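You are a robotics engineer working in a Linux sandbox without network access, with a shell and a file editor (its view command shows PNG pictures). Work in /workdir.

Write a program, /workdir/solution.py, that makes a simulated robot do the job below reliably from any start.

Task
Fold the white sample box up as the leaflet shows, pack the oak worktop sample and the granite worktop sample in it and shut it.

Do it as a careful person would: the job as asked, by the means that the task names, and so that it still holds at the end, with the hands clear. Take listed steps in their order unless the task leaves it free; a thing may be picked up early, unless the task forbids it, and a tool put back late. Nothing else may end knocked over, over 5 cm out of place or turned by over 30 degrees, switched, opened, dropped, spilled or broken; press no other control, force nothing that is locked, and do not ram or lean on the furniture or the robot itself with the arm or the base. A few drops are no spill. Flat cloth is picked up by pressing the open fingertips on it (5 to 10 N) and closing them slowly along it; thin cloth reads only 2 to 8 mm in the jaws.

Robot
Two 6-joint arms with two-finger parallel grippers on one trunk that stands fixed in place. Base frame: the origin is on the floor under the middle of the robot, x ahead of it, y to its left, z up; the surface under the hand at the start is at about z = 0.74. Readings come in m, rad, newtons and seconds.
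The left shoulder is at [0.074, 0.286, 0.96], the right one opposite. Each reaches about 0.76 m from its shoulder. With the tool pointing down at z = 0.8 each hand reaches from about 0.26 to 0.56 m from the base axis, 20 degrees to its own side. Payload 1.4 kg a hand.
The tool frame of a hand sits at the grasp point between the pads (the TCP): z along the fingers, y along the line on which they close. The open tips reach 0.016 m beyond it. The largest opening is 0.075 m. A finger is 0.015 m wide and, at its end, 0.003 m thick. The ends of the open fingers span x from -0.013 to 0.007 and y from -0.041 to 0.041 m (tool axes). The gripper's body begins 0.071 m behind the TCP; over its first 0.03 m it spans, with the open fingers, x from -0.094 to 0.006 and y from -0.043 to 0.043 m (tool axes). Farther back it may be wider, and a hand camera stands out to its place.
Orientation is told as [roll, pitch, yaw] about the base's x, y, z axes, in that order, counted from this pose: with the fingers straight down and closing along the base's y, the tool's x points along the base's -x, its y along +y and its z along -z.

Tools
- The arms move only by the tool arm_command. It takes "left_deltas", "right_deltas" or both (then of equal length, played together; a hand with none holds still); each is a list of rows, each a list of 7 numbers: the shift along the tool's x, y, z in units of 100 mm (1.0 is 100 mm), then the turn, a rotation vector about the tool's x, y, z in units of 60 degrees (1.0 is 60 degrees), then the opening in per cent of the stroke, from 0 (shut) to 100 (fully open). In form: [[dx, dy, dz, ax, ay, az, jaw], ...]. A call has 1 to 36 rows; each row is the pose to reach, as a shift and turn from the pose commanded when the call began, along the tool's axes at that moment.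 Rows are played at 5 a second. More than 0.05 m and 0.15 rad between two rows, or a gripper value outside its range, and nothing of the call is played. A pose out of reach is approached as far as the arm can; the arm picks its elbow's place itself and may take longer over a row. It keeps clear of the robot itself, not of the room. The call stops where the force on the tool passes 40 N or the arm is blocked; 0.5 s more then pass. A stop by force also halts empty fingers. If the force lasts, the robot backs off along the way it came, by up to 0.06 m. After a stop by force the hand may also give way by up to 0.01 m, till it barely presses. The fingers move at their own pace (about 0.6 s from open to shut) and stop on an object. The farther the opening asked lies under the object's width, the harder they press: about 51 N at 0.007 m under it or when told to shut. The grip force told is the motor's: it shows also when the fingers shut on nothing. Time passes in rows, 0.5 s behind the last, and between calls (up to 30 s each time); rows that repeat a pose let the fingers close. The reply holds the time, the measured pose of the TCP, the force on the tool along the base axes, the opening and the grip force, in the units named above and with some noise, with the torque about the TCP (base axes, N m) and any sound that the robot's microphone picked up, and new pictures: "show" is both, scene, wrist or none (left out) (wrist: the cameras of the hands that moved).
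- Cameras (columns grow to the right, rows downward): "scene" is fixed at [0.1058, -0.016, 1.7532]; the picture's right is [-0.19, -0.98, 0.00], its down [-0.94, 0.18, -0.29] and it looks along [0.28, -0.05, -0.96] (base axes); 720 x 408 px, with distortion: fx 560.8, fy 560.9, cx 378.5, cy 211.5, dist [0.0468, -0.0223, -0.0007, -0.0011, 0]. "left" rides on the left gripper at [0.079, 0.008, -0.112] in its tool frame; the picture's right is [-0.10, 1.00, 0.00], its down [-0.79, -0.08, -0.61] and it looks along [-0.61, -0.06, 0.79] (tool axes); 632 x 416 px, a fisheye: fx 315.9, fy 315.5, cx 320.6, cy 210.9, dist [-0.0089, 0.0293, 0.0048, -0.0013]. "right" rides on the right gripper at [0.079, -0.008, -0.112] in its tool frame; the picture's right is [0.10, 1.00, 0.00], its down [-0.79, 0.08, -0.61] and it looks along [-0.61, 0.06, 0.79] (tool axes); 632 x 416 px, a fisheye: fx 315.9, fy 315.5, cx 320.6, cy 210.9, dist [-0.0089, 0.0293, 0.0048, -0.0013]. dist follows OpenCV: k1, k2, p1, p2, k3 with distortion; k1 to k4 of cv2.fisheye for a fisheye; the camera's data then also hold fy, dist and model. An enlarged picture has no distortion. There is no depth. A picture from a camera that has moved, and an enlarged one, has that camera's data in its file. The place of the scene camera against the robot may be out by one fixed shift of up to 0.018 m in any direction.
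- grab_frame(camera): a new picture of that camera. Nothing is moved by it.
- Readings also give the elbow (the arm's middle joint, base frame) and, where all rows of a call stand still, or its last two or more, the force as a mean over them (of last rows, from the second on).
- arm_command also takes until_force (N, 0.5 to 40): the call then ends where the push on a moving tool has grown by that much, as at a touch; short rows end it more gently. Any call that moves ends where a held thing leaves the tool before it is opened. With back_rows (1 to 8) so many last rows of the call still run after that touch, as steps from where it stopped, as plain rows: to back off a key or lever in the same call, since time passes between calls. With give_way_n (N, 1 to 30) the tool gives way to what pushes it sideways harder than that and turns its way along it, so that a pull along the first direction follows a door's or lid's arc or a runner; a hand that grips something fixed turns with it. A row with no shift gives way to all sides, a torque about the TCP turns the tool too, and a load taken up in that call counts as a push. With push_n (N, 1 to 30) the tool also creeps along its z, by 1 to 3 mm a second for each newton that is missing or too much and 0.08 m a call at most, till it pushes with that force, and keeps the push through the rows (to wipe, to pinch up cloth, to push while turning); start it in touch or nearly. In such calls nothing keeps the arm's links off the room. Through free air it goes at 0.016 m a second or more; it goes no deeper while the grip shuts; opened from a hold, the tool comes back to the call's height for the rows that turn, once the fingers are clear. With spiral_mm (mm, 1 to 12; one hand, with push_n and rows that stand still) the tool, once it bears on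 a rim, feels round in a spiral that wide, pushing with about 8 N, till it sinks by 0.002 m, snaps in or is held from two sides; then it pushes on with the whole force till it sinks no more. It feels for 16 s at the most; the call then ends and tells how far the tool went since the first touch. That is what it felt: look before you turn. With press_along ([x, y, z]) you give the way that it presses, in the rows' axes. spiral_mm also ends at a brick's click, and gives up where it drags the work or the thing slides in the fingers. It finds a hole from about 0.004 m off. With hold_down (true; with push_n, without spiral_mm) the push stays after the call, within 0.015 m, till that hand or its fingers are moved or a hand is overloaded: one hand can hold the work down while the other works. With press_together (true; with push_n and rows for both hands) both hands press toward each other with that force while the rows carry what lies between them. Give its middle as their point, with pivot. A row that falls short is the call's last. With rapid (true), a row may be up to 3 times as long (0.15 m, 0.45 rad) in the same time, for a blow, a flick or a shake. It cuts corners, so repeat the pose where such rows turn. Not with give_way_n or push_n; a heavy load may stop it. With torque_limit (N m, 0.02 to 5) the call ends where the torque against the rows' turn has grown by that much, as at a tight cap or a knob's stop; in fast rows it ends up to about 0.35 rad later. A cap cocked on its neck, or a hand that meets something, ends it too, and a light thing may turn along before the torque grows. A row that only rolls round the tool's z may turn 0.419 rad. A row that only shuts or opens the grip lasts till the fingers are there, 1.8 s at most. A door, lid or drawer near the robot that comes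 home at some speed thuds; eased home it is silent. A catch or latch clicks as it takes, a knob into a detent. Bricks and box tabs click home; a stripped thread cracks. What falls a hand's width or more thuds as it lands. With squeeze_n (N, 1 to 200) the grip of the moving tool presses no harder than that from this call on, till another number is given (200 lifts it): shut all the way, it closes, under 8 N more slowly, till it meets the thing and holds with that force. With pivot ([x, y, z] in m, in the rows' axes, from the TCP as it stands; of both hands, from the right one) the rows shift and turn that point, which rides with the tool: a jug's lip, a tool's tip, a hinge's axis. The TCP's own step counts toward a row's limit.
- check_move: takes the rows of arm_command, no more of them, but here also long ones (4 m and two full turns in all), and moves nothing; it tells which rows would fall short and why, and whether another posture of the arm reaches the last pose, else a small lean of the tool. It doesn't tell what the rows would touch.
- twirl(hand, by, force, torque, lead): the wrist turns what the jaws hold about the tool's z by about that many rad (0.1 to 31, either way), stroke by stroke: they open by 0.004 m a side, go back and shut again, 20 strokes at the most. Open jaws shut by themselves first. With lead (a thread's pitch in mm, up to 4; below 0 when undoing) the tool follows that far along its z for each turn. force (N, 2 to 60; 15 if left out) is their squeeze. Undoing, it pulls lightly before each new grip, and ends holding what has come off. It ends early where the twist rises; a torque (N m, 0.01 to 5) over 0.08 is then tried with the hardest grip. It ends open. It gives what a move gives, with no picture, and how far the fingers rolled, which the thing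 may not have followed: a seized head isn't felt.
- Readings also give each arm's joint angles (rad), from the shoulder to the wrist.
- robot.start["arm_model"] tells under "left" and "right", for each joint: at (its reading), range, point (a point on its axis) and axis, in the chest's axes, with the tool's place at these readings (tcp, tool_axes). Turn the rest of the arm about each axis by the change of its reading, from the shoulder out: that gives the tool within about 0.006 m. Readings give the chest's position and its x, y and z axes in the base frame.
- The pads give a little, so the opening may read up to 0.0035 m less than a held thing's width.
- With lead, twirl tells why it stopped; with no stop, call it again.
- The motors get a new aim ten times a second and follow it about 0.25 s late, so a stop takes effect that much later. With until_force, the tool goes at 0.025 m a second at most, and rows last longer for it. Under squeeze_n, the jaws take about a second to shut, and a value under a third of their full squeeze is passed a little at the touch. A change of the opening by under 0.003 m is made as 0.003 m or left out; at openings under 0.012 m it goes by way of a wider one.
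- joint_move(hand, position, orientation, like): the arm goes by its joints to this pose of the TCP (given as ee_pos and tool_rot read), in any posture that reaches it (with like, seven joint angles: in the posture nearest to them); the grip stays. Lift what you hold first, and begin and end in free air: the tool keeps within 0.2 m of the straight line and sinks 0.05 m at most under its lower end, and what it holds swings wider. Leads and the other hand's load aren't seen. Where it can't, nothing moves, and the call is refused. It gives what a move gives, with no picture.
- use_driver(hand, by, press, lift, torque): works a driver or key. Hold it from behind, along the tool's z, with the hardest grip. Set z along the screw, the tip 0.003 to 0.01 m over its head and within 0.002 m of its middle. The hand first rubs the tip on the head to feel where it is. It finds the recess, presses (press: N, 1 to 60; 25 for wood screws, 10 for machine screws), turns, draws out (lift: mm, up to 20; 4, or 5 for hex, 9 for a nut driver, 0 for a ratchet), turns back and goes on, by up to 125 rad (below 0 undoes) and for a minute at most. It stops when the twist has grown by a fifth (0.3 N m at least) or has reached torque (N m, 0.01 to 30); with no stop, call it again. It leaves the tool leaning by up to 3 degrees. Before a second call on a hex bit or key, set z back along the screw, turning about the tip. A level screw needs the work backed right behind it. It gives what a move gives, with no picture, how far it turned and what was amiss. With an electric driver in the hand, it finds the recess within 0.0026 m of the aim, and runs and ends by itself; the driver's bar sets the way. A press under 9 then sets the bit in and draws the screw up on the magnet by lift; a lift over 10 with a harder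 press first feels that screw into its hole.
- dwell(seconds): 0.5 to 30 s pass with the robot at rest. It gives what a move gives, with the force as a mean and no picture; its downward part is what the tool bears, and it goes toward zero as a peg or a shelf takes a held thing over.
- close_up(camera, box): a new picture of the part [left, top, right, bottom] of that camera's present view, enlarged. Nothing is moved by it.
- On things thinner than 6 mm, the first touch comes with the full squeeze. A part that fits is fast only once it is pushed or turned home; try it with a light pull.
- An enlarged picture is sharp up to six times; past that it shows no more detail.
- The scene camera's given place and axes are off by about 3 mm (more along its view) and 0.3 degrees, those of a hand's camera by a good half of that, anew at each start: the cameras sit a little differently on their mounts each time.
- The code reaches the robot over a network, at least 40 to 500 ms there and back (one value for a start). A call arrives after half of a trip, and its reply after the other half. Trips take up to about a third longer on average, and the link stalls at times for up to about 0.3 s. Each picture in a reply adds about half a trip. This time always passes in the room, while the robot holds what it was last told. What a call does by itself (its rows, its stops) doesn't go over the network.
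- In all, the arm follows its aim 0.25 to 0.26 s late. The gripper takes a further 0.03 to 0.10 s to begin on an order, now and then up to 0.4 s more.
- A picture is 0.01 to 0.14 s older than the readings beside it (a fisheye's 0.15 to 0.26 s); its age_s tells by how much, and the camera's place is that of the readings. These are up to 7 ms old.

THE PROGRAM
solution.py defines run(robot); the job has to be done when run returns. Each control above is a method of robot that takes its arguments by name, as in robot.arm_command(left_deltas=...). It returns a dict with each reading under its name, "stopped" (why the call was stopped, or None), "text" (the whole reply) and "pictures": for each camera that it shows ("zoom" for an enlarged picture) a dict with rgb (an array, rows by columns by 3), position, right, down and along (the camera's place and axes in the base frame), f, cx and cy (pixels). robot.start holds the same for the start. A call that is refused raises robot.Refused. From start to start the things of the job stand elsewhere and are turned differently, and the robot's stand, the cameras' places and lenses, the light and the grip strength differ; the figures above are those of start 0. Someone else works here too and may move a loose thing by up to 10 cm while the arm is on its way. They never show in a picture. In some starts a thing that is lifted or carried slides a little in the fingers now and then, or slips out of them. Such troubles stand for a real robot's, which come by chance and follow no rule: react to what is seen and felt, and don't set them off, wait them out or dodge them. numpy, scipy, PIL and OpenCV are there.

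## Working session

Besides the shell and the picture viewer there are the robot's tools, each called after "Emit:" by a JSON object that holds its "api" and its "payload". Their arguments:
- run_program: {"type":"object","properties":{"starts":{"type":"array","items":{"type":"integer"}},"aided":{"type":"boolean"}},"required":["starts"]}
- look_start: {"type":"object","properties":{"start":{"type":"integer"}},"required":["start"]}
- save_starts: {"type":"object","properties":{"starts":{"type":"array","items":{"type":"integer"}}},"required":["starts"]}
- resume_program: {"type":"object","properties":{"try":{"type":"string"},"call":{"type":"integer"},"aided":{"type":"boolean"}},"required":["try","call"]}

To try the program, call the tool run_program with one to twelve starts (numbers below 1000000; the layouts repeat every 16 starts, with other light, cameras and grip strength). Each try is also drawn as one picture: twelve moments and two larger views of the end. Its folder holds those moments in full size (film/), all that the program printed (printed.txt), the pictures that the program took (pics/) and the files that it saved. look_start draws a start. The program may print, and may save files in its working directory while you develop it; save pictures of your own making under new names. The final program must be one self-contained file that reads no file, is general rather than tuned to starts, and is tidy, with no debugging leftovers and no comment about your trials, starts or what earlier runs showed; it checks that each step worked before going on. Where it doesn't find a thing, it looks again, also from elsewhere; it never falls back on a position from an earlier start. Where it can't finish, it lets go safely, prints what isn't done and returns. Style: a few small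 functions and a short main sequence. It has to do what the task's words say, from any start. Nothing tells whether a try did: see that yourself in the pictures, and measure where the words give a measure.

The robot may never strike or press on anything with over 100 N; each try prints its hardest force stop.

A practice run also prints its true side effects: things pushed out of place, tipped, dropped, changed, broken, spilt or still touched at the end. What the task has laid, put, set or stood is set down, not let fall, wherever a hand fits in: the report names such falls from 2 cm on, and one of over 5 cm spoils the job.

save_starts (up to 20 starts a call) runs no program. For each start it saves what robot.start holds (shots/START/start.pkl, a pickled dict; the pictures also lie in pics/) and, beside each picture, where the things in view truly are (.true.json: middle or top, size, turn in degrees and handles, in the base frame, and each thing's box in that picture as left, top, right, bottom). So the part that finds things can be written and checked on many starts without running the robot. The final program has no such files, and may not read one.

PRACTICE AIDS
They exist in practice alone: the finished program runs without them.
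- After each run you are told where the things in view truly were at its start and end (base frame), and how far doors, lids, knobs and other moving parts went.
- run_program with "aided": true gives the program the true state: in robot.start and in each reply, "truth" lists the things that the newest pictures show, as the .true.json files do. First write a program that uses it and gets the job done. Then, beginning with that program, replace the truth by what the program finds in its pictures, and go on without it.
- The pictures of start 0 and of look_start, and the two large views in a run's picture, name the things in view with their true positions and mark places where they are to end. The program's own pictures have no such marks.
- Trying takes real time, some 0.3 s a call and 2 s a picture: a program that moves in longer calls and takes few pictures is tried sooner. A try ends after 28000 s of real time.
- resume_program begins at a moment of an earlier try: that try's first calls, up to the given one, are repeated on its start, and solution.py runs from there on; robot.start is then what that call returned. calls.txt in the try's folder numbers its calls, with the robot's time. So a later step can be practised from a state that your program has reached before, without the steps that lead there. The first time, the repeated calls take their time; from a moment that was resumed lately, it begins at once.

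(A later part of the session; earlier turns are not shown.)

```bash
cd /workdir; wc -l src/*.py; cat src/a_base.py src/b_box.py src/c_see.py
```

```text
  147 src/a_base.py
  139 src/b_box.py
  265 src/c_see.py
  232 src/d_arm.py
  150 src/e_plan.py
  103 src/f_find.py
   65 src/g_watch.py
   96 src/h_touch.py
  236 src/i_fold.py
  110 src/j_lid.py
  158 src/k_samples.py
  129 src/z_main.py
 1830 total
"""Fold the sample box up, pack the two worktop samples in it and shut it.

Base-frame lengths are metres and angles of the card are degrees. Places on the box
are millimetres in its own frame: x across it, away from the robot, y towards the
lid, z up from the table. Jaw openings are millimetres.
"""
import contextlib
import functools
import itertools
import re
from collections import namedtuple

import cv2
import numpy as np
from scipy.ndimage import map_coordinates, maximum_filter1d
from scipy.optimize import least_squares
from scipy.spatial.transform import Rotation

MM = 1e-3
TABLE = 0.74
UP = np.array([0.0, 0.0, 1.0])
DOWN = np.diag([-1.0, 1.0, -1.0])
TCP = np.zeros(3)
TIP = np.array([-3, 0, 16]) * MM
OPEN = 75


class Setback(Exception):
    """An action did not go as meant; it may be tried again after a new look."""


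class Unfinished(Exception):
    """A step of the job could not be done."""


# ------------------------------------------------------------------ geometry

def sin(degrees):
    return np.sin(np.radians(degrees))


def cos(degrees):
    return np.cos(np.radians(degrees))


def unit(v):
    return np.asarray(v, float) / np.linalg.norm(v, axis=-1, keepdims=True)


def rotation(vector):
    return Rotation.from_rotvec(vector).as_matrix()


def about(axis, degrees):
    return rotation(np.asarray(axis, float) * np.radians(degrees))


def rotation_vector(R):
    return Rotation.from_matrix(R).as_rotvec()


def frame(z, x):
    """Tool axes with the fingers along z and the x axis as near to x as can be."""
    z = unit(z)
    y = unit(np.cross(z, x))
    return np.c_[np.cross(y, z), y, z]


# ---------------------------------------------------------------- kinematics

LINKS = np.array([[20, 0, 0], [0, 0, 264], [245, 0, 60], [74, 0, 0], [35, 0, 0]]) * MM
JOINT_AXES = np.eye(3)[[2, 1, 1, 1, 2, 0]]
FLANGE = np.array([[0, 0, 1.0], [0, 1, 0], [-1, 0, 0]])
LOWER = np.array([-2.5, -1.536, -1.536, -1.536, -1.536, -2.059])
UPPER = np.array([2.5, 2.059, 1.483, 1.536, 1.536, 2.059])
STIFFNESS = np.array([80, 80, 80, 10, 10, 10.0])
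STICTION = np.array([4, 11, 11, 6, 6, 7]) * 1e-3
Chain = namedtuple('Chain', 'p R points axes')


def shoulder(side):
    return np.array([0.06, 0.3 * side, 0.96])


def forward(side, q):
    """The tool's pose, with a point and the axis of every joint."""
    turns = rotation(JOINT_AXES * q[:, None])
    R, points, axes = turns[0], [shoulder(side)], [UP]
    for link, axis, turn in zip(LINKS, JOINT_AXES[1:], turns[1:]):
        points.append(points[-1] + R @ link)
        axes.append(R @ axis)
        R = R @ turn
    return Chain(points[-1] + R @ [0.1313, 0, -0.044], R @ FLANGE, np.array(points), np.array(axes))


def inverse(side, p, R):
    """Joint angles for a tool pose, or None if the arm is too short."""
    wrist = p - 0.044 * R[:, 0] - 0.1663 * R[:, 2] - shoulder(side)
    q1 = np.arctan2(wrist[1], wrist[0])
    pitch, q5, q6 = Rotation.from_matrix(rotation(-q1 * UP) @ R @ FLANGE.T).as_euler('YZX')
    pitch += 2 * np.pi * (pitch < -1.5)
    r = np.hypot(*wrist[:2]) - 0.02 - 0.074 * np.cos(pitch)
    z = wrist[2] + 0.074 * np.sin(pitch)
    upper, fore = np.linalg.norm(LINKS[1:3], axis=1)
    bend = (r * r + z * z - upper ** 2 - fore ** 2) / (2 * upper * fore)
    if abs(bend) > 1:
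        return None
    q2 = np.arctan2(r, z) - np.arctan2(fore * np.sqrt(1 - bend ** 2), upper + fore * bend)
    q3 = np.arccos(bend) - np.arctan2(0.245, 0.06)
    return np.array([q1, q2, q3, pitch - q2 - q3, q5, q6])


def jacobian(chain, point):
    return np.cross(chain.axes, point - chain.points).T


def joint_room(q):
    """How far a posture is from the joint stops and from a stretched elbow."""
    return -1 if q is None else min((q - LOWER).min(), (UPPER - q).min(), 0.4 * (q[2] + 1.33))


# The hand as balls and as blocks, in its tool frame.
BALLS = np.array([[-5, 0, 0, 20], [-20, 0, -40, 35], [-15, 0, -100, 45], [-70, 0, -100, 45],
                  [-44, 0, -130, 58], [-44, 0, -190, 45], [79, 0, -115, 32], [30, 0, -120, 30]]) * MM
PALM = np.array([[-94, -43, -101, 6, 43, -71], [-85, -62, -145, 0, 62, -101],
                 [55, -24, -145, 103, 24, -100], [-80, -38, -240, -8, 38, -145]]) * MM
HAND = np.vstack([PALM, np.array([[-15, -43, -25, 7, 43, 16], [-45, -60, -71, 7, 60, -25]]) * MM])


def corners(blocks):
    return np.array([c for b in blocks for c in itertools.product(*b.reshape(2, 3).T)])


PALM_CORNERS = corners(PALM)


def balls(chain):
    """Hand, wrist and forearm as rows of centre and radius."""
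    hand = np.c_[BALLS[:, :3] @ chain.R.T + chain.p, BALLS[:, 3]]
    forearm = np.c_[np.linspace(chain.points[3], chain.points[2], 6), np.full(6, 0.042)]
    return np.vstack([hand, forearm, np.r_[chain.points[4] + 0.06 * chain.axes[4], 0.04]])


def apart(A, B):
    return (np.linalg.norm(A[:, None, :3] - B[:, :3], axis=2) - A[:, None, 3] - B[:, 3]).min()


# ------------------------------------------------------------------- the box

CARD = 2.8
Panel = namedtuple('Panel', 'parent hinge outward outline')


def rectangle(x0, x1, y0, y1):
    return [(x0, y0), (x1, y0), (x1, y1), (x0, y1)]


def symmetric(half):
    return half + [(-x, y) for x, y in half[::-1]]


def blank():
    """The panels as they lie flat, parents first."""
    inner = [(31, -181), (34, -184), (63, -184), (66, -181), (81.5, -181), (83.5, -132.3)]
    panels = {
        'floor': Panel(None, 0, (0, 0), rectangle(-86.4, 86.4, -76.5, 76.7)),
        'front': Panel('floor', 76.5, (0, -1), rectangle(-88.5, 88.5, -125.5, -76.5)),
        'top': Panel('front', 125.5, (0, -1), rectangle(-83.5, 83.5, -132.3, -125.5)),
        'inner': Panel('top', 132.3, (0, -1), symmetric(inner)),
        'back': Panel('floor', 76.7, (0, 1), rectangle(-87.5, 87.5, 76.7, 125.7)),
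        'lid': Panel('back', 125.7, (0, 1), rectangle(-83, 83, 125.7, 268.7)),
        'flap': Panel('lid', 268.7, (0, 1), symmetric([(78, 268.7), (78, 271.5), (66, 312)]))}
    front_ear = [(90, -73.3), (90, -134), (124, -134), (134.5, -114), (134.5, -73.3)]
    back_ear = [(90, 73.3), (134.5, 73.3), (134.5, 112), (124, 131), (90, 131)]
    wing = [(82.1, 133.5), (90, 134.5), (100, 141), (110, 154), (124, 178), (124, 249), (82.1, 264)]
    for where, s in (('near', -1), ('far', 1)):
        side = where + ' side'
        for name, parent, hinge, outward, outline in (
                (side, 'floor', 86.4, (s, 0), rectangle(86.4, 136.5, -74.5, 74.5)),
                (where + ' front ear', side, 73.3, (0, -1), front_ear),
                (where + ' back ear', side, 73.3, (0, 1), back_ear),
                (where + ' wing', 'lid', 82.1, (s, 0), wing)):
            panels[name] = Panel(parent, hinge, outward, [(s * x, y) for x, y in outline])
    return panels


PANELS = blank()
NAMES = list(PANELS)


def panel_map():
    """Half-millimetre raster of the flat blank that holds each panel's number."""
    raster = np.full((1200, 600), -1, np.int16)
    for k, panel in enumerate(PANELS.values()):
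        cv2.fillPoly(raster, [np.int32(np.round((np.array(panel.outline) + (150, 250)) * 2))], k)
    return raster


PANEL_MAP = panel_map()


def panel_at(flat):
    column = np.clip(flat[..., 0] * 2000 + 300.5, 0, 599).astype(int)
    return PANEL_MAP[np.clip(flat[..., 1] * 2000 + 500.5, 0, 1199).astype(int), column]


def rim_points(step=5):
    """Points round every panel: its number, place, outward normal and whether it is a cut edge."""
    found = []
    for k, (name, panel) in enumerate(PANELS.items()):
        outline = np.c_[panel.outline, np.zeros(len(panel.outline))]
        joined = [i for i, n in enumerate(NAMES) if n == panel.parent or PANELS[n].parent == name]
        sense = np.sign(cv2.contourArea(np.float32(panel.outline), True))
        for a, b in zip(outline, np.roll(outline, -1, 0)):
            normal, count = sense * np.cross(unit(b - a), UP), int(np.linalg.norm(b - a) / step)
            for i in range(count):
                point = (a + (b - a) * (i + 0.5) / count) * MM
                found.append((k, point, normal, panel_at(point + 2 * MM * normal) not in joined))
    return [np.array(column) for column in zip(*found)]


RIM_PANEL, RIM, RIM_NORMAL, RIM_CUT = rim_points()
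GRID = np.array([(x, y, 0) for x in range(-120, 121, 20) for y in range(-170, 311, 20)]) * MM
SURFACE = np.vstack([RIM[::2], GRID[panel_at(GRID) >= 0]])
SURFACE_PANEL = np.r_[RIM_PANEL[::2], panel_at(GRID)[panel_at(GRID) >= 0]]


class Box:
    """Where the box lies and how far each panel is folded.

    With the lid to the robot's right the axes are left-handed, so that one
    description of the moves serves for both ways round.
    """

    def __init__(self, x, y, yaw, angles=None):
        self.place = np.array([x, y, yaw], float)
        self.angles = dict.fromkeys(NAMES, 0.0) if angles is None else dict(angles)
        self.lid_side = 1 if cos(yaw) > 0 else -1
        self.centre = np.array([x, y, TABLE])
        self.axes = about(UP, yaw) * [self.lid_side, 1, 1]

    def folded(self, angles):
        return Box(*self.place, {**self.angles, **angles})

    def shifted(self, change):
        return Box(*(self.place + change), self.angles)

    def way(self, x, y, z):
        return self.axes @ [x, y, z]

    def at(self, x, y, z):
        return self.centre + self.way(x, y, z) * MM

    def frames(self):
        """For each panel, the turn and shift from the flat blank to where it is now."""
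        outward = np.array([(*panel.outward, 0) for panel in PANELS.values()], float)
        turns = rotation(np.cross(outward, UP) * np.radians([self.angles[n] for n in NAMES])[:, None])
        R, p = [self.axes], [self.at(0, 0, CARD / 2)]
        for name, u, turn in list(zip(NAMES, outward, turns))[1:]:
            parent, hinge = NAMES.index(PANELS[name].parent), u * PANELS[name].hinge * MM
            p.append(p[parent] + R[parent] @ (hinge - turn @ hinge))
            R.append(R[parent] @ turn)
        return np.array(R), np.array(p)

    def on(self, name, x, y, z=0):
        """A point of a panel, given as on the flat blank, and the panel's axes."""
        R, p = (part[NAMES.index(name)] for part in self.frames())
        return p + R @ [x, y, z] * MM, R

    def carry(self, panels, points):
        R, p = self.frames()
        return np.einsum('nij,nj->ni', R[panels], points) + p[panels]

    def surface(self):
        return self.carry(SURFACE_PANEL, SURFACE)

    def depths(self, eye, targets):
        """Where each panel cuts each sight line, as a share of the way to the target."""
        R, p = self.frames()
        start = np.einsum('kji,kj->ki', R, eye - p)[:, None]
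        ray = (targets - eye) @ R
        share = -start[..., 2] / (ray[..., 2] + 1e-12)
        hit = panel_at(start + share[..., None] * ray) == np.arange(len(NAMES))[:, None]
        return np.where(hit & (share > 0), share, np.inf)


# -------------------------------------------------------------------- seeing

FINGER = np.array([[-14, -1, 18], [8, -1, 18], [-14, 6, 18], [8, 6, 18], [9, -1, -71], [9, 27, -71],
                   [9, 28, -52], [-80, -1, -71], [-80, 27, -71], [-45, -1, -35]]) * MM


class View:
    """A picture of a hand camera, with the camera's place and what the hands hide."""

    def __init__(self, picture, position, axes, pivot, hands=()):
        self.lens = picture['f'], picture['fy'], picture['cx'], picture['cy'], picture['dist']
        self.rgb, self.pivot, self.mounted = picture['rgb'], pivot, (position, axes)
        self.correct(np.zeros(6))
        light = np.log(cv2.GaussianBlur(self.rgb.astype('f4'), (0, 0), 0.9) + 12)
        self.brightness, self.chroma = light[..., 1], light[..., 2] - light[..., 0]
        whiteness = light[..., 2] - 0.55 * light[..., 0]
        self.slope = np.gradient(whiteness)[::-1]
        self.free = np.zeros(self.chroma.shape, np.uint8)
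        self.free[3:-3, 3:-3] = 1
        for points in hands:
            cv2.fillConvexPoly(self.free, cv2.convexHull(np.int32(self.project(points))), 0)

    def correct(self, error):
        """Put the camera off its reckoned place by a shift and a turn about the hand."""
        position, axes = self.mounted
        turn = rotation(error[3:])
        self.error, self.axes = error, turn @ axes
        self.eye = turn @ (position - self.pivot) + self.pivot + error[:3]

    def project(self, points):
        fx, fy, cx, cy, k = self.lens
        x, y, z = np.moveaxis((points - self.eye) @ self.axes, -1, 0)
        r = np.hypot(x, y) + 1e-12
        t = np.minimum(np.arctan2(r, z), 1.6)
        scale = t * np.polyval([*k[3::-1], 1], t * t) / r
        return np.stack([x * scale * fx + cx, y * scale * fy + cy], -1)

    def read(self, image, pixels):
        return map_coordinates(image, [pixels[..., 1], pixels[..., 0]], order=1)

    def sees(self, pixels):
        return self.read(self.free.astype('f4'), pixels) > 0.99

    def contrast(self, pixels, normals, reach):
        """Offsets along the normals, and how sharply the whiteness falls at each."""
        offsets = np.arange(-reach, reach + 0.1, 0.5)
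        line = pixels[:, None] + normals[:, None] * offsets[:, None]
        fall = -sum(self.read(self.slope[i], line) * normals[:, i, None] for i in (0, 1))
        return offsets, fall * self.sees(line)


Edges = namedtuple('Edges', 'panels points pixels normals')
CLEAR_EDGE = 0.05


def visible_edges(box, view):
    """Points where white card should end in the picture, at a cut edge or against the table."""
    R, p = box.frames()
    middle = box.carry(RIM_PANEL, RIM)
    outward, face = np.einsum('nij,nj->ni', R[RIM_PANEL], RIM_NORMAL), R[RIM_PANEL, :, 2]
    distance = np.linalg.norm(view.eye - middle, axis=1, keepdims=True)
    sight, pixel = (view.eye - middle) / distance, distance / view.lens[0]
    nearer = np.sign((face * sight).sum(1, keepdims=True))
    facing = (outward * sight).sum(1, keepdims=True)
    across = np.cross(np.cross(outward, face), sight)
    length = np.linalg.norm(across, axis=1, keepdims=True)
    across *= np.sign((across * (outward - (facing > 0) * nearer * face)).sum(1, keepdims=True)) / length
    probe = across * (CARD / 2 * MM + 2.5 * pixel)
    targets = np.vstack([middle, middle - probe, middle + probe, middle + across * MM])
    depth = box.depths(view.eye, targets).reshape(len(p), 4, -1)
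    depth[RIM_PANEL, 0, np.arange(len(RIM))] = np.inf
    front, inside, outside, beside = depth.min(0)
    shown = (front > 1 - 0.5 * MM / distance[:, 0]) & (length[:, 0] > 0.35)
    cut = RIM_CUT & (facing * CARD * MM > 0.9 * pixel)[:, 0]
    near = shown & np.isfinite(inside) & (cut | np.isinf(outside) & np.isinf(beside))
    far = shown & np.isfinite(outside) & cut
    half = np.where(RIM_CUT[:, None], nearer * UP, np.einsum('nji,nj->ni', R[RIM_PANEL], across)) * CARD / 2 * MM
    panels = np.r_[RIM_PANEL[near], RIM_PANEL[far]]
    points = np.vstack([(RIM + half)[near], (RIM - half)[far]])
    world = box.carry(panels, points)
    pixels = view.project(world)
    along = np.cross(outward, face)
    tangent = unit(view.project(world + np.vstack([along[near], along[far]]) * MM) - pixels)
    normals = tangent[:, ::-1] * [1, -1]
    darker = view.project(world + np.vstack([across[near], -across[far]]) * MM) - pixels
    normals *= np.sign((darker * normals).sum(1, keepdims=True))
    keep = view.sees(pixels + 3 * normals) & view.sees(pixels - 3 * normals)
    return Edges(panels[keep], points[keep], pixels[keep], normals[keep])


def support(box, view):
    """For each edge point that should be seen, from 0 to 1, whether the picture shows it."""
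    edges = visible_edges(box, view)
    return np.clip(view.contrast(edges.pixels, edges.normals, 1)[1].max(1) / CLEAR_EDGE, 0, 1)


def evidence(box, views):
    return sum((support(box, view) - 0.45).sum() for view in views)


def slide(box, view):
    """The small shift and turn on the table that lays most edges on those of the picture."""
    edges = visible_edges(box, view)
    offsets, fall = view.contrast(edges.pixels, edges.normals, 40)
    shown = maximum_filter1d(np.clip(fall / CLEAR_EDGE, 0, 1), 5, axis=1)
    steps = np.diag([2 * MM, 2 * MM, 0.7])
    moves = np.array([((view.project(box.shifted(step).carry(edges.panels, edges.points)) - edges.pixels)
                       * edges.normals).sum(1) for step in steps])
    trials = np.array(list(itertools.product(range(-8, 9), repeat=3)))
    index = np.clip(np.round(2 * (trials @ moves - offsets[0])), 0, len(offsets) - 1).astype(int)
    score = shown[np.arange(len(shown)), index].sum(1) - 0.03 * (trials ** 2).sum(1)
    return trials[score.argmax()] @ steps


def match_edges(box, view, reach):
    """The edges that the picture shows nearby, moved to where it shows them."""
    edges = visible_edges(box, view)
    offsets, fall = view.contrast(edges.pixels, edges.normals, reach + 1)
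    peak = (fall[:, 1:-1] > fall[:, :-2]) & (fall[:, 1:-1] >= fall[:, 2:])
    worth = peak * np.minimum(fall[:, 1:-1], 2 * CLEAR_EDGE) * (1 - 0.5 * (offsets[1:-1] / reach) ** 2)
    k, rows = worth.argmax(1) + 1, np.arange(len(fall))
    before, here, after = fall[rows, k - 1], fall[rows, k], fall[rows, k + 1]
    offset = offsets[k] + 0.25 * (before - after) / np.minimum(before - 2 * here + after, -1e-9)
    found = Edges(edges.panels, edges.points, edges.pixels + offset[:, None] * edges.normals, edges.normals)
    return Edges(*(column[worth.max(1) > 0.4 * CLEAR_EDGE] for column in found))


def refine(box, views, loose=(), freedom=1.0, doubt=(3 * MM, 0.012), reaches=(5, 3, 2, 2)):
    """Fit the box's place, the loose folds (name and spread) and each camera's error to the pictures.

    Returns the box and the information matrix of the fit, cameras last.
    """
    start, own, names = box, 3 + len(loose), [name for name, _ in loose]
    spread = np.r_[np.array([0.02, 0.02, 6]) * freedom + 1e-7, [degrees for _, degrees in loose],
                   np.tile(np.repeat(doubt, 3), len(views))]
    x = np.r_[np.zeros(own), np.concatenate([view.error for view in views])] / spread

    def apply(x):
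        value = x * spread
        for view, error in zip(views, value[own:].reshape(-1, 6)):
            view.correct(error)
        return start.shifted(value[:3]).folded({n: start.angles[n] + v for n, v in zip(names, value[3:])})

    def misses(x):
        trial = apply(x)
        return np.concatenate([((view.project(trial.carry(e.panels, e.points)) - e.pixels) * e.normals).sum(1)
                               for view, e in zip(views, matches)])

    for reach in reaches:
        matches = [match_edges(apply(x), view, reach) for view in views]
        miss = misses(x)
        J = np.stack([(misses(x + 1e-3 * step) - miss) / 1e-3 for step in np.eye(len(x))], 1)
        change, scale = np.zeros(len(x)), max(0.7, reach / 4)
        for _ in range(6):
            weight = 0.15 / (scale ** 2 + (miss + J @ change) ** 2)
            information = J.T @ (J * weight[:, None]) + np.eye(len(x))
            change = -np.linalg.solve(information, J.T @ (weight * miss) + x)
        x = x + change
    return apply(x), information / np.outer(spread, spread)


def unfold(box, views, ranges):
    """Try the folds through their ranges, one after another, for the best evidence."""
    for name in list(ranges) * min(len(ranges), 2):
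        trials = [box.folded({name: angle}) for angle in np.arange(ranges[name][0], ranges[name][1] + 1, 2.0)]
        box = max(trials, key=lambda trial: evidence(trial, views))
    return box


CELL = 4 * MM
PLAN = np.stack(np.meshgrid(np.arange(0.06, 0.86, CELL), np.arange(-0.72, 0.72, CELL), indexing='ij'), -1)
Ground = namedtuple('Ground', 'seen paler brighter grain')


def ground(view, height=0.0):
    """The picture laid on the table's plan, its colour and brightness taken against the wood's."""
    pixels = view.project(np.dstack([PLAN, np.full(PLAN.shape[:2], TABLE + height)]))
    seen = view.sees(pixels) & (np.linalg.norm(PLAN - view.eye[:2], axis=2) < 2 * (view.eye[2] - TABLE))
    detail = np.abs(view.brightness - cv2.medianBlur(view.brightness, 5))
    chroma, brightness, grain = (view.read(image, pixels) for image in (view.chroma, view.brightness, detail))
    usable = seen & (brightness > np.percentile(brightness[seen], 80) - 0.6)
    wood = usable & (chroma < np.percentile(chroma[usable], 20) + 0.12)
    return Ground(seen, chroma - np.median(chroma[wood]), brightness - np.median(brightness[wood]), grain)


def ramp(value, low, high):
    return np.clip((value - low) / (high - low), 0, 1)


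def matches(feature, seen, silhouette, yaws):
    """Places (score, x, y, yaw) where a shape is filled with the feature and its surround is not."""
    image, found = np.float32((feature - 0.5) * seen), []
    for yaw in yaws:
        shape = silhouette(yaw)
        ring = cv2.dilate(shape, np.ones((9, 9))) - shape
        score = cv2.filter2D(image, -1, shape / shape.sum() - ring / ring.sum(), borderType=cv2.BORDER_CONSTANT)
        found.append((score.max(), *PLAN[np.unravel_index(score.argmax(), score.shape)], yaw))
    return sorted(found, reverse=True)


def box_silhouette(box, eye, yaw):
    """The box turned to this yaw, as it covers the table round its middle when seen from the eye."""
    turned = Box(*box.place[:2], yaw, box.angles)
    R, p = turned.frames()
    shape = np.zeros((201, 201), np.float32)
    for k, panel in enumerate(PANELS.values()):
        points = np.array(panel.outline) * MM @ R[k, :, :2].T + p[k]
        flat = eye + (points - eye) * (eye[2] - TABLE) / np.maximum(eye[2] - points[:, 2:], 0.05)
        cv2.fillPoly(shape, [np.int32(np.round((flat - box.centre)[:, 1::-1] / CELL + 100))], 1)
    return shape


def locate(box, view, yaws):
    """Look for the box all over a picture; returns a few likely places, the best first."""
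    table = ground(view)
    card = ramp(table.paler, 0.08, 0.22) * ramp(table.brighter, -0.6, -0.3)
    likely = []
    for _, *place in matches(card, table.seen, lambda yaw: box_silhouette(box, view.eye, yaw), yaws):
        if len(likely) < 4 and all(cos(place[2] - other.place[2]) < cos(8) for other in likely):
            likely.append(Box(*place, box.angles))
    return likely


SAMPLE = np.array([100, 52, 20]) * MM


def sample_silhouette(yaw):
    x, y, _ = np.moveaxis(np.dstack([*np.mgrid[-20:21, -20:21], np.zeros((41, 41))]) * CELL @ about(UP, yaw), -1, 0)
    return np.float32(ramp(SAMPLE[0] / 2 - abs(x), -CELL, CELL / 2) * ramp(SAMPLE[1] / 2 - abs(y), -CELL, CELL / 2))


def spot_sample(name, view, allowed):
    """The score and the place (x, y, yaw) of what looks most like the sample."""
    table = ground(view, 0.6 * SAMPLE[2])
    if name == 'oak':
        feature = ramp(-table.paler, 0.05, 0.2) * ramp(table.brighter, -1.5, -1.1)
    else:
        paler, brighter, grain = (cv2.blur(image, (3, 3)) for image in table[1:])
        feature = ramp(paler, 0.05, 0.2) * ramp(-brighter, 0.0, 0.25) * ramp(grain, 0.012, 0.03)
    score, *place = matches(feature, table.seen & allowed, sample_silhouette, range(0, 180, 3))[0]
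    return score, np.array(place)


def table_limits(views, box):
    """The x of the table's near edge, and the x and the span in y of the leaflet's foot."""
    flat = np.dstack([PLAN - box.centre[:2], np.zeros(PLAN.shape[:2])]) @ box.axes
    covered = cv2.dilate(np.uint8(panel_at(flat) >= 0), np.ones((5, 5))) > 0
    tables = [ground(view) for view in views]
    seen = sum(t.seen & ~covered for t in tables)
    bare = sum(t.seen & ~covered & (t.paler < 0.13) & (t.brighter > -0.5) for t in tables)
    x, y = PLAN[:, 0, 0], PLAN[0, :, 1]
    middle = abs(y) < 0.45
    off = (seen[:, middle].sum(1) > 30) & (2 * bare[:, middle].sum(1) < seen[:, middle].sum(1))
    edge = x[off & (x < box.centre[0])].max(initial=0.1)
    pale = np.uint8((2 * bare < seen) & (x[:, None] > box.centre[0]))
    _, labels, stats, _ = cv2.connectedComponentsWithStats(cv2.morphologyEx(pale, cv2.MORPH_OPEN, np.ones((7, 7))))
    widths = [(stats[k, cv2.CC_STAT_WIDTH], k) for k in np.unique(labels[:, abs(y - box.centre[1]) < 0.15])[1:]]
    if not widths:
        return edge, (x[-1], 0, 0)
    leaflet = labels == max(widths)[1]
    foot = x[leaflet.any(1)].min()
    span = y[leaflet[x < foot + 0.06].any(0)]
    return edge, (foot, min(span.min(), span.max() - 0.42), max(span.max(), span.min() + 0.42))
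```

```bash
cd /workdir; cat src/d_arm.py src/e_plan.py
```

```text
# ------------------------------------------------------------------ the arms

class Goal(namedtuple('Goal', 'point R jaw push rows tip', defaults=(None, None, None, None, 1, None))):
    """A place for a point of the tool (tip), the tool's axes, the opening, the force to press
    with and the least number of rows. What is left out stays as it was, but a push ends."""

    @property
    def tcp(self):
        return self.point - self.R @ self.tip

    def but(self, **changes):
        return self._replace(**changes)

    def moved(self, shift):
        return self.but(point=self.point + shift)

    def up(self, height):
        return self.moved(UP * height)

    def back(self, distance):
        return self.moved(-self.R[:, 2] * distance)


Command = namedtuple('Command', 'p R jaw')


def tool_axes(angles):
    return Rotation.from_euler('xyz', angles).as_matrix() @ DOWN


class Arm:
    """One arm, with the corrections that make its readings agree with its camera."""

    def __init__(self, rig, name):
        self.rig, self.name, self.side = rig, name, 1 if name == 'left' else -1
        self.calibration = np.zeros(18)     # joint offsets, shift and turn of the base, and of the camera
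        self.fix = np.zeros(6)              # shift and turn that hold near the present pose
        self.sense = np.zeros(6)            # the way each joint last moved
        self.command = Command(*self.reading(), OPEN)
        self.aim = None

    @property
    def other(self):
        return next(arm for arm in self.rig.arms if arm is not self)

    def reading(self):
        return np.array(self.rig.last[self.name + '_ee_pos']), tool_axes(self.rig.last[self.name + '_tool_rot'])

    def opening(self):
        return self.rig.last[self.name + '_opening'] / MM

    def joints(self):
        q = inverse(self.side, *self.reading())
        if q is None:
            a, s = self.rig.last[self.name + '_joint angles'], self.side
            q = np.array([-s * a[0], a[1], a[3] - np.pi / 2, a[4], s * (a[5] - np.pi / 2), -s * a[6]])
        return q

    def chain(self, q=None):
        return true_chain(self.side, self.calibration, self.joints() if q is None else q)

    def pose(self, tip=TCP):
        chain = self.chain()
        R = rotation(self.fix[3:]) @ chain.R
        return chain.p + self.fix[:3] + R @ tip, R

    def posture(self, p, R):
        """The joint readings at which the tool truly has this pose, or None."""
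        base, level = shoulder(self.side), rotation(-self.calibration[9:12])
        q = inverse(self.side, base + level @ (p - self.fix[:3] - self.calibration[6:9] - base),
                    level @ rotation(-self.fix[3:]) @ R)
        return q - self.calibration[:6] if q is not None and joint_room(q - self.calibration[:6]) > 0 else None

    def strength(self, goal):
        """About the hardest that the tool can press down at a goal."""
        q = self.posture(goal.tcp, goal.R)
        if q is None:
            return 0
        J = jacobian(self.chain(q), goal.tcp)
        return 0.185 / np.linalg.norm(J / STIFFNESS @ J[2])

    def command_for(self, goal, previous):
        """The pose to ask of the soft joints so that the tool gets to a goal and presses as told."""
        q = self.posture(goal.tcp, goal.R)
        if q is None:
            raise Setback('a pose is out of reach')
        self.sense = np.where(abs(q - previous) > 3e-4, np.clip((q - previous) / 0.002, -1, 1), self.sense)
        chain = forward(self.side, q)
        give = goal.push @ jacobian(chain, chain.p + chain.R @ goal.tip) / STIFFNESS
        give *= min(1, 0.185 / (1e-9 + np.linalg.norm(forward(self.side, q + give).p - chain.p)))
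        return Command(*forward(self.side, q + STICTION * self.sense + give)[:2], goal.jaw), q

    def rows(self, *goals):
        start = self.aim or Goal(*self.pose(), self.command.jaw, np.zeros(3), 1, TCP)
        rows, q = [], self.joints()
        for goal in goals:
            kept = start.but(push=np.zeros(3))
            goal = Goal(*(old if new is None else new for old, new in zip(kept, goal)))
            turn = rotation_vector(goal.R @ start.R.T)
            count = int(np.ceil(max(goal.rows, np.linalg.norm(goal.point - start.point) / 0.02,
                                    np.linalg.norm(turn) / 0.1, np.linalg.norm(goal.push - start.push) / 5) - 1e-6))
            for share in np.arange(1, count + 1) / count:
                between = Goal(*(a + (b - a) * share for a, b in zip(start, goal)))
                command, q = self.command_for(between.but(R=rotation(turn * share) @ start.R), q)
                rows.append(command)
            start = goal
        self.aim = start
        return rows

    def move(self, *goals, **options):
        self.rig.play({self: self.rows(*goals)}, **options)

    def relax(self):
        """Take the place that the hand has got to as its aim; returns a goal that ends its push."""
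        push = self.aim.push if self.aim else np.zeros(3)
        self.aim = Goal(*self.pose(), self.command.jaw, push, 1, TCP)
        return self.aim.but(push=None, jaw=None, rows=3)

    def swing(self, q):
        """Go to a posture by the joints."""
        p, R = forward(self.side, q)[:2]
        like = [-self.side * q[0], q[1], 0, q[2] + np.pi / 2, q[3], self.side * q[4] + np.pi / 2, -self.side * q[5]]
        self.rig.call('joint_move', hand=self.name, position=p.tolist(), like=[float(a) for a in like],
                      orientation=Rotation.from_matrix(R @ DOWN).as_euler('xyz').tolist())
        self.command = Command(p, R, self.command.jaw)

    def outline(self):
        """Clouds of points whose hulls cover the fingers and the rest of the hand."""
        p, R = self.pose()
        fingers = [(FINGER + [0, self.opening() * MM / 2, 0]) * [1, s, 1] for s in (1, -1)]
        return [points @ R.T + p for points in fingers + [corners(block[None]) for block in PALM]]

    def camera(self, picture):
        """Place and axes of the camera in the tool frame, as the robot tells them."""
        p, R = self.reading()
        return R.T @ (picture['position'] - p), R.T @ np.c_[picture['right'], picture['down'], picture['along']]

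    def look(self):
        picture = self.rig.call('grab_frame', camera=self.name)['pictures'][self.name]
        self.fix = np.zeros(6)
        mount = self.camera(picture)
        eye, axes, pivot = true_camera(self.side, self.calibration, self.joints(), mount)
        view = View(picture, eye, axes, pivot, self.outline()[:3] + self.other.outline())
        view.joints, view.mount = self.joints(), mount
        return view


def true_chain(side, calibration, q):
    chain, base, tilt = forward(side, q + calibration[:6]), shoulder(side), rotation(calibration[9:12])
    points = (np.vstack([chain.p, chain.points]) - base) @ tilt.T + base + calibration[6:9]
    return Chain(points[0], tilt @ chain.R, points[1:], chain.axes @ tilt.T)


def true_camera(side, calibration, q, mount):
    p, R = true_chain(side, calibration, q)[:2]
    return p + R @ (mount[0] + calibration[12:15]), R @ rotation(calibration[15:]) @ mount[1], p


def short_steps(start, rows):
    """Rows (a command for each arm) cut up so that none is too long for the robot."""
    steps = []
    for row in rows:
        turns = [rotation_vector(b.R @ a.R.T) for a, b in zip(start, row)]
        count = int(np.ceil(max(1, *(np.linalg.norm(b.p - a.p) / 0.048 for a, b in zip(start, row)),
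                                *(np.linalg.norm(turn) / 0.145 for turn in turns))))
        steps += [[Command(a.p + (b.p - a.p) * share, rotation(turn * share) @ a.R, b.jaw)
                   for a, b, turn in zip(start, row, turns)] for share in np.arange(1, count + 1) / count]
        start = row
    return steps


def delta(start, to):
    shift, turn = start.R.T @ (to.p - start.p) * 10, rotation_vector(start.R.T @ to.R) * 3 / np.pi
    return [*shift.tolist(), *turn.tolist(), float(np.clip(100 * to.jaw / OPEN, 0, 100))]


class Rig:
    """The robot, and what is known of the things on the table."""

    def __init__(self, robot):
        self.robot, self.last = robot, robot.start
        self.arms = Arm(self, 'left'), Arm(self, 'right')
        self.box = None
        self.samples = {}
        self.table_edge, self.leaflet = 0.1, (0.52, -0.5, 0.5)
        self.bare = np.zeros(PLAN.shape[:2], bool)
        self.clicked = self.locked = False

    @property
    def lid_arm(self):
        return self.arms[self.box.lid_side < 0]

    @property
    def front_arm(self):
        return self.lid_arm.other

    def call(self, tool, **arguments):
        try:
            reply = getattr(self.robot, tool)(**arguments)
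        except self.robot.Refused as refusal:
            raise Setback(f'refused: {refusal}') from None
        if 'left_ee_pos' in reply:
            self.last = reply
        self.clicked |= bool(re.search(r'heard.*click', reply['text']))
        return reply

    def play(self, paths, pressing=False, carrying=False, **options):
        """Play the arms' rows together. A stop is a setback unless the hand is meant to press hard."""
        todo = [[paths[arm][min(i, len(paths[arm]) - 1)] if arm in paths else arm.command for arm in self.arms]
                for i in range(max(map(len, paths.values())))]
        moving, slips = list(paths), 0
        while todo:
            rows = short_steps([arm.command for arm in self.arms], todo)
            now, todo = rows[:36], rows[36:]
            deltas = {arm.name + '_deltas': [delta(arm.command, row[k]) for row in now]
                      for k, arm in enumerate(self.arms) if arm in moving}
            reply = self.call('arm_command', show='none', **deltas, **options)
            stop, short = reply['stopped'] or '', 'out of reach' in reply['text']
            for arm, command in zip(self.arms, now[-1]):
                halted = stop or short and arm in moving
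                arm.command = Command(*arm.reading(), command.jaw) if halted else command
            if 'left the tool' in stop and not carrying and slips < 4:
                todo = rows[max(0, int(re.search(r'row (\d+)', stop)[1]) - 2):]
                moving, slips, options = self.arms, slips + 1, {}
            elif stop or short:
                for arm in self.arms if stop else moving:
                    arm.aim = None
                if pressing:
                    return
                raise Setback(stop or 'a pose is out of reach')


# ------------------------------------------------------- planning and travel

def obstacles(rig, angles=None, box=None, without=None):
    """Points on all that stands up from the table."""
    points = [(box or rig.box).folded(angles or {}).surface()] if rig.box else [np.empty((0, 3))]
    top = np.array(list(itertools.product(np.linspace(-0.5, 0.5, 7), np.linspace(-0.5, 0.5, 4), [1]))) * SAMPLE
    points += [top @ about(UP, yaw).T + [x, y, TABLE] for name, (x, y, yaw) in rig.samples.items() if name != without]
    points = np.vstack(points)
    return points[points[:, 2] > TABLE + 6 * MM]


def clearance(rig, p, R, points, blocks=PALM):
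    """Distance of the hand from the table, the trunk, the leaflet and the given points."""
    x, y, z = (np.vstack([PALM_CORNERS, TCP]) @ R.T + p).T
    foot, right, left = rig.leaflet
    gaps = [z[:-1] - TABLE, np.maximum(x - 0.165, z - 0.9),
            np.max([foot + 0.3 * (z - TABLE) - x, right - y, y - left, z - TABLE - 0.27], axis=0)]
    if len(points):
        local = ((points - p) @ R)[:, None]
        gaps.append(np.maximum(blocks[:, :3] - local, local - blocks[:, 3:]).max(2))
    return min(gap.min() for gap in gaps)


def body(arm):
    """Balls that cover an arm where it is and where it is told to be."""
    told = inverse(arm.side, *arm.command[:2])
    return np.vstack([balls(arm.chain(q)) for q in (arm.joints(), told) if q is not None])


# A way to do an action: the arm, what else was chosen, its drawback and the poses
# that it passes, each as a goal with the points that the hand must keep off there.
Option = namedtuple('Option', 'arm choice cost stations')


def merit(option, busy):
    arm, room, gap, way = option.arm, 1, 1, None
    for goal, points in option.stations:
        q = arm.posture(goal.tcp, goal.R)
        room = min(room, joint_room(q))
        if room < 0.05:
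            return -np.inf
        way = abs(q - arm.joints()).max() if way is None else way
        gap = min(gap, clearance(arm.rig, goal.tcp, goal.R, points))
        if busy is not None:
            gap = min(gap, 0.6 * apart(balls(arm.chain(q)), busy))
        if gap < 2 * MM:
            return -np.inf
    return min(room / 0.25, 1) + min(gap / 0.02, 1) - option.cost - 0.05 * way


def choose(options, busy=None):
    """The option that keeps best off the joint stops, the things about and the busy balls."""
    best, score = None, -np.inf
    for option in options:
        if 2 - option.cost > score and (value := merit(option, busy)) > score:
            best, score = option, value
    if best is None:
        raise Setback('no way to reach it')
    return best._replace(cost=2 - score)


def sweep(option):
    """Balls that cover the arm at all stations of an option."""
    arm = option.arm
    return np.vstack([balls(arm.chain(arm.posture(goal.tcp, goal.R))) for goal, _ in option.stations])


def raised(arm, q, height):
    """A posture like q with the hand at least so high, drawn in if it has to be."""
    p, R = arm.chain(q)[:2]
    inward = unit((shoulder(arm.side) - p) * [1, 1, 0])
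    for back in (0, 0.03, 0.06, 0.1) if p[2] < height else ():
        high = arm.posture(p + inward * back + UP * (height - p[2]), R)
        if joint_room(high) > 0.02:
            return high
    return q


def leg(start, end):
    """Postures from one to another, with a pause at the end so that no corner is cut."""
    way = abs(end - start).max()
    return [*np.linspace(start, end, int(way / 0.08) + 2)[1:], end] if way else []


def route(arm, end):
    """Postures that lead to the end through free air, no higher than need be."""
    start, points, busy = arm.joints(), obstacles(arm.rig), body(arm.other)
    floor = min(arm.chain(start).p[2], arm.chain(end).p[2], TABLE + 0.1) - 0.025
    best = None
    for height in (0, 0.85, 0.9, 0.96, 1.02, 1.08):
        stops = [start, raised(arm, start, height), raised(arm, end, height), end]
        path = [q for a, b in zip(stops, stops[1:]) for q in leg(a, b)]
        gaps = [min(clearance(arm.rig, c.p, c.R, points, HAND), apart(balls(c), busy), c.p[2] - floor)
                for c in map(arm.chain, path)]
        lack = np.sum(np.maximum(0.02 - np.array(gaps), 0) ** 2)
        if best is None or lack < 0.8 * best[0] - 1e-5:
            best = lack, path
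    return best[1]


def travel(arm, goal):
    """Bring a free hand to a goal."""
    goal = goal.but(jaw=arm.command.jaw if goal.jaw is None else goal.jaw, push=np.zeros(3),
                    tip=TCP if goal.tip is None else goal.tip)
    arm.fix = np.zeros(6)
    end = arm.posture(goal.tcp, goal.R)
    if end is None:
        raise Setback('a pose is out of reach')
    rows = [Command(*forward(arm.side, q)[:2], goal.jaw) for q in route(arm, end) or [end]]
    arm.rig.play({arm: rows}, squeeze_n=200)
    if abs(arm.joints() - end).max() > 0.035:
        arm.swing(end)
    arm.aim, arm.sense = goal, np.zeros(6)


EYE = np.array([79, 0, -112]) * MM
SIGHT = np.array([-sin(23), 0, cos(23)])


def berth(arm):
    """A pose out of the way, with the camera towards the middle of the table."""
    inward = unit([0.16, -0.36 * arm.side, 0])
    return Goal(np.array([0.27, 0.36 * arm.side, 0.97]), frame(inward * sin(25) - UP * cos(25), -inward), OPEN)


def parked(arm):
    return np.linalg.norm(arm.pose()[0] - berth(arm).point) < 0.025


def park(*arms):
    for arm in arms:
        if not parked(arm):
            travel(arm, berth(arm))


def face(arm, target, distance=0.36, headings=(0, -30, -60, -90, 30)):
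    """Bring the camera to where it sees a place well; headings count outwards from straight ahead."""
    points, outward = obstacles(arm.rig), unit((target - shoulder(arm.side)) * [1, 1, 0])

    def options():
        for rank, heading in enumerate(headings):
            for lean in (0, 12, 24, 36):
                R = frame(outward * sin(lean) - UP * cos(lean), about(UP, heading * arm.side) @ [-1, 0, 0])
                goal = Goal(target - R @ (EYE + distance * SIGHT), R, OPEN, tip=TCP)
                yield Option(arm, goal, rank / 5 + lean / 60, [(goal, points), (goal.but(tip=3 * TIP), points)])

    travel(arm, choose(options(), body(arm.other)).choice)
    return arm.look()
```

```bash
cd /workdir; cat src/f_find.py src/g_watch.py src/h_touch.py
```

```text
# ------------------------------------------------------------ finding things

def agreement(box, view):
    """The share of the box's edges that a picture bears out; 0 if it shows too few."""
    shown = support(box, view)
    return shown.mean() if len(shown) > 40 else 0


def register(box, view, yaws):
    """Find the flat blank in a picture whose camera may be some degrees off; returns a sighting or None."""
    best = None
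    for guess in [box] + locate(box, view, yaws):
        view.correct(np.zeros(6))
        _, information = refine(guess, [view], freedom=0, doubt=(0.02, 0.08), reaches=(24, 16, 12, 8, 5, 3, 2, 2))
        score = evidence(guess, [view])
        if agreement(guess, view) > 0.7 and score > 35 and (best is None or score > best[0]):
            best = score, guess, view.error, information[3:, 3:]
    if best is None:
        return None
    view.correct(best[2])
    noise = np.linalg.inv(best[3]) + np.diag(np.repeat([1e-3, 3e-3], 3) ** 2)
    return Sighting(view, best[1], np.linalg.cholesky(np.linalg.inv(noise)).T)


Sighting = namedtuple('Sighting', 'view box weight')


def calibrate(rig, sightings):
    """Solve for both arms' errors and the blank's place from all sightings of the flat blank."""
    spread = np.tile(np.repeat([0.035, 0.035, 0.006, 0.012, 0.002, 0.003], 3), 2)

    def misses(x):
        box, result = Box(*x[36:]), [x[:36] / spread]
        for arm, calibration in zip(rig.arms, x[:36].reshape(2, 18)):
            for view, seen, weight in sightings[arm]:
                eye, axes, _ = true_camera(arm.side, calibration, view.joints, view.mount)
                back = about(UP, seen.place[2] - box.place[2])
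                turn = rotation_vector(back @ axes @ view.axes.T)
                shift = back @ (eye - box.centre) + seen.centre - view.eye
                result.append(weight @ np.r_[shift + np.cross(turn, view.pivot - view.eye), turn])
        return np.concatenate(result)

    start = np.r_[rig.arms[0].calibration, rig.arms[1].calibration, rig.box.place]
    x = least_squares(misses, start, x_scale=np.r_[spread, 0.01, 0.01, 1], loss='soft_l1', f_scale=3).x
    rig.box = Box(*x[36:])
    for arm, calibration in zip(rig.arms, x[:36].reshape(2, 18)):
        arm.calibration, arm.aim = calibration, None


LOOKOUTS = ((0.46, 0.0), (0.46, -0.18), (0.46, 0.18), (0.38, 0.0), (0.56, 0.0))
# Poses over the blank for calibration: roll, lean outwards and sideways, setback and height.
STUDIES = ((0, 0.1, 0, 0.05, 0.17), (-75, 0.3, 0.3, 0.04, 0.13), (-40, 0.7, -0.3, 0.02, 0.1),
           (0, 0.3, 0.5, 0.1, 0.09), (40, 0.7, 0.3, 0.02, 0.14), (75, 0.2, -0.4, 0.05, 0.1),
           (0, 0, -0.3, 0.12, 0.09))


def study_poses(arm):
    middle = arm.rig.box.at(0, 60, 0)
    out = unit((middle - shoulder(arm.side)) * [1, 1, 0])
    across = np.cross(UP, out) * arm.side
    for roll, lean, tilt, back, height in STUDIES:
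        R = frame(out * lean + across * tilt - UP, -out * cos(roll) - across * sin(roll))
        for more in sorted(np.arange(-0.1, 0.2, 0.01), key=abs):
            p = np.maximum(middle + UP * height - out * (back + more), [0.28, -1, 0])
            if joint_room(arm.posture(p, R)) > 0.12 and clearance(arm.rig, p, R, []) > 0.02:
                yield Goal(p, R, OPEN)
                break


def first_sighting(rig, arm):
    for x, y in LOOKOUTS:
        view = face(arm, np.array([x, y, TABLE]), 0.45)
        sighting = register(rig.box or Box(x, y, 0), view, range(-90, 270, 5))
        if sighting:
            return sighting
    raise Unfinished('the flat box was not found')


def survey(rig):
    """Find the flat blank, calibrate both arms on it and find the table's edge and the leaflet."""
    sightings = {arm: [] for arm in rig.arms}
    park(*sorted(rig.arms, key=lambda arm: -arm.side * arm.pose()[0][1]))
    for arm in rig.arms:
        sightings[arm].append(first_sighting(rig, arm))
        rig.box = rig.box or sightings[arm][0].box
        calibrate(rig, sightings)
        rig.leaflet = rig.box.surface()[:, 0].max(), -0.5, 0.5
        for goal in study_poses(arm):
            travel(arm, goal)
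            sighting = register(rig.box, arm.look(), rig.box.place[2] + np.arange(-8, 9, 4))
            if sighting:
                sightings[arm].append(sighting)
                calibrate(rig, sightings)
        if len(sightings[arm]) < 4:
            raise Unfinished(f'the {arm.name} arm could not be calibrated on the flat box')
        park(arm)
    views = []
    for arm in rig.arms:
        views.append(face(arm, np.array([0.43, 0.06 * arm.side, TABLE]), 0.4, (-90, -75)))
        park(arm)
    rig.table_edge, rig.leaflet = table_limits(views, rig.box)


# ---------------------------------------------------------- watching the box

def fit(box, views, ranges, freedom=1.0):
    """Fit the box, lying about as given, to the pictures, and search the named folds through their ranges."""
    fullest = max(views, key=lambda view: len(support(box, view)))
    for view in views:
        view.correct(np.zeros(6))
    box = box.shifted(slide(box, fullest))
    if ranges:
        box = unfold(refine(box, views, freedom=freedom, reaches=(5, 3))[0], views, ranges)
    loose = [(name, 6 if name in ranges else 2) for name, angle in box.angles.items() if angle > 3 or name in ranges]
    return refine(box, views, loose, freedom)[0]


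def align(arm, steady=False):
    """Take up from a look how the hand truly stands to the box.

    Steady keeps the box's reckoned place, by which the other hand is working.
    """
    rig, view = arm.rig, arm.look()
    if len(support(rig.box, view)) <= 40:
        return
    seen = fit(rig.box, [view], {}, 0.2)
    if agreement(seen, view) < 0.55 or steady and np.linalg.norm(seen.centre - rig.box.centre) > 0.012:
        raise Setback('the box is not as it was')
    rig.box = rig.box if steady else seen
    back = about(UP, rig.box.place[2] - seen.place[2])
    p = back @ (view.pivot + view.error[:3] - seen.centre) + rig.box.centre
    arm.fix = np.r_[p - view.pivot, rotation_vector(back @ rotation(view.error[3:]))]


def best_fit(guesses, views, ranges):
    """The guess that fits the pictures best, fitted, or None if the first picture bears out none."""
    fits = []
    for guess in guesses:
        if len(support(guess, views[0])) > 40:
            box = fit(guess, views, ranges)
            if agreement(box, views[0]) > 0.65:
                fits.append((evidence(box, views), box))
    return max(fits, key=lambda pair: pair[0])[1] if fits else None


def search(rig, ranges, shapes):
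    """Look for the box all over the table."""
    for (x, y), arm in itertools.product(LOOKOUTS[:3], rig.arms):
        park(arm.other)
        view = face(arm, np.array([x, y, TABLE]), 0.45)
        yaws = rig.box.place[2] + np.arange(-45, 46, 3)
        box = best_fit([guess for shape in shapes for guess in locate(shape, view, yaws)[:2]], [view], ranges)
        if box:
            return box
    raise Unfinished('the box was lost from sight')


def inspect(rig, ranges, expected=None):
    """Measure the box's place and the named folds with both cameras."""
    shapes = [rig.box, rig.box.folded(expected)] if expected else [rig.box]
    chosen = np.isin(SURFACE_PANEL, [NAMES.index(name) for name in ranges or ['floor']])
    spot = (2 * shapes[-1].surface()[chosen].mean(0) + rig.box.centre) / 3
    arm = min(rig.arms, key=lambda arm: parked(arm) - 0.1 * arm.side * np.sign(spot[1]))
    park(arm.other)
    views = [face(arm, spot, 0.32), arm.other.look()]
    rig.box = best_fit(shapes, views, ranges) or search(rig, ranges, shapes)


# ---------------------------------------------------- holding and gripping card

def leading(R, way):
    """The point of the shut fingertips that comes first when they move this way."""
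    return TIP + np.clip(8 * R.T @ way, -1, 1) * [8, 3, 0] * MM


def finger(R, way, opening):
    """The tip of the finger that lies this way from the other."""
    return TIP + [0, np.sign(R[:, 1] @ way) * opening / 2 * MM, 0]


def touch_down(goal, force):
    """Goals that bring the tool gently down on a place and press there."""
    return goal.up(8 * MM), Goal(), goal.up(-5 * MM).but(rows=3), Goal(), goal.but(push=-UP * force, rows=3)


def hold(arm, spots, force, away, leans=(15, 25, 35, 0), busy=None, steady=False):
    """Press the box down at one of the spots with the shut fingers, the hand leaning away along its y."""
    rig, points = arm.rig, obstacles(arm.rig)

    def pose(spot, lean, heading, spin):
        way = about(UP, heading) @ rig.box.way(0, away, 0)
        R = frame(-UP * cos(lean) - way * sin(lean), way) @ about(UP, spin)
        return Goal(rig.box.at(*spot), R, 0, tip=leading(R, -UP))

    def options():
        for choice in itertools.product(spots, leans, (0, -30, 30, -60, 60), (0, 90, 180, 270)):
            goal, (spot, lean, heading, _) = pose(*choice), choice
            cost = spots.index(spot) / 20 + abs(lean - leans[0]) / 150 + abs(heading) / 300
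            cost += max(0, 1.5 * force - arm.strength(goal)) / 10
            yield Option(arm, choice, cost, [(goal.up(0.07), points), (goal, points)])

    choice = choose(options(), body(arm.other) if busy is None else busy).choice
    travel(arm, pose(*choice).up(0.07))
    align(arm, steady)
    goal = pose(*choice)
    arm.move(*touch_down(goal, min(force, 0.65 * arm.strength(goal))))


def lift_off(arm, height=0.07):
    start = arm.relax()
    arm.move(start.but(rows=4), Goal(), start.up(height))


def grip_goal(box, name, spot, into, skew, flip):
    """The pose that grips a panel at a spot, the fingers pointing into it, but for a skew."""
    point, R = box.on(name, *spot)
    way = about(UP, skew) @ [*into, 0]
    return Goal(point, frame(R @ way, R @ np.cross(way, UP) * flip), tip=TCP)


def grip_options(arm, shapes, name, spots, into, skews=(0, -15, 15, -30, 30), cost=lambda skew, flip: abs(skew) / 60):
    """Ways to grip a panel and to keep hold of it while the box goes through these shapes."""
    clouds = [obstacles(arm.rig, box=shape) for shape in shapes]
    for spot, skew, flip in itertools.product(spots, skews, (1, -1)):
        choice = name, spot, into, skew, flip
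        stations = [(grip_goal(shape, *choice), points) for shape, points in zip(shapes, clouds)]
        ends = [(goal.back(0.045), points) for goal, points in (stations[0], stations[-1])]
        yield Option(arm, choice, cost(skew, flip) + spots.index(spot) / 20, ends + stations)


def take(option, angles, jaw, steady=False):
    """Grip the card as planned; returns the pose of this grip as a function of the folds."""
    arm = option.arm

    def pose(angles):
        return grip_goal(arm.rig.box.folded(angles), *option.choice)

    start = pose(angles).back(0.045).but(jaw=jaw)
    travel(arm, start.up(0.04) if start.R[2, 2] > -0.8 else start)
    align(arm, steady)
    goal = pose(angles)
    arm.move(goal.back(0.045), goal.but(rows=3), Goal(), Goal(jaw=0), Goal(rows=3))
    if arm.opening() < 1:
        raise Setback('the fingers missed the card')
    return pose


def letting_go(goal, jaw=32):
    """Goals that open the fingers and draw them off the card."""
    return Goal(jaw=jaw), Goal(rows=2), goal.back(0.048)


def let_go(rig):
    """After a setback: end all pushes, open the fingers and draw the hands back."""
    for arm in rig.arms:
        if parked(arm):
            continue
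        start = arm.relax()
        for goals in ((start, Goal(jaw=OPEN * (arm.opening() > 1)), Goal(rows=3)),
                      (start.back(0.04).up(0.01),), (start.back(0.04).up(0.06),)):
            with contextlib.suppress(Setback):
                arm.move(*goals, squeeze_n=200)
```

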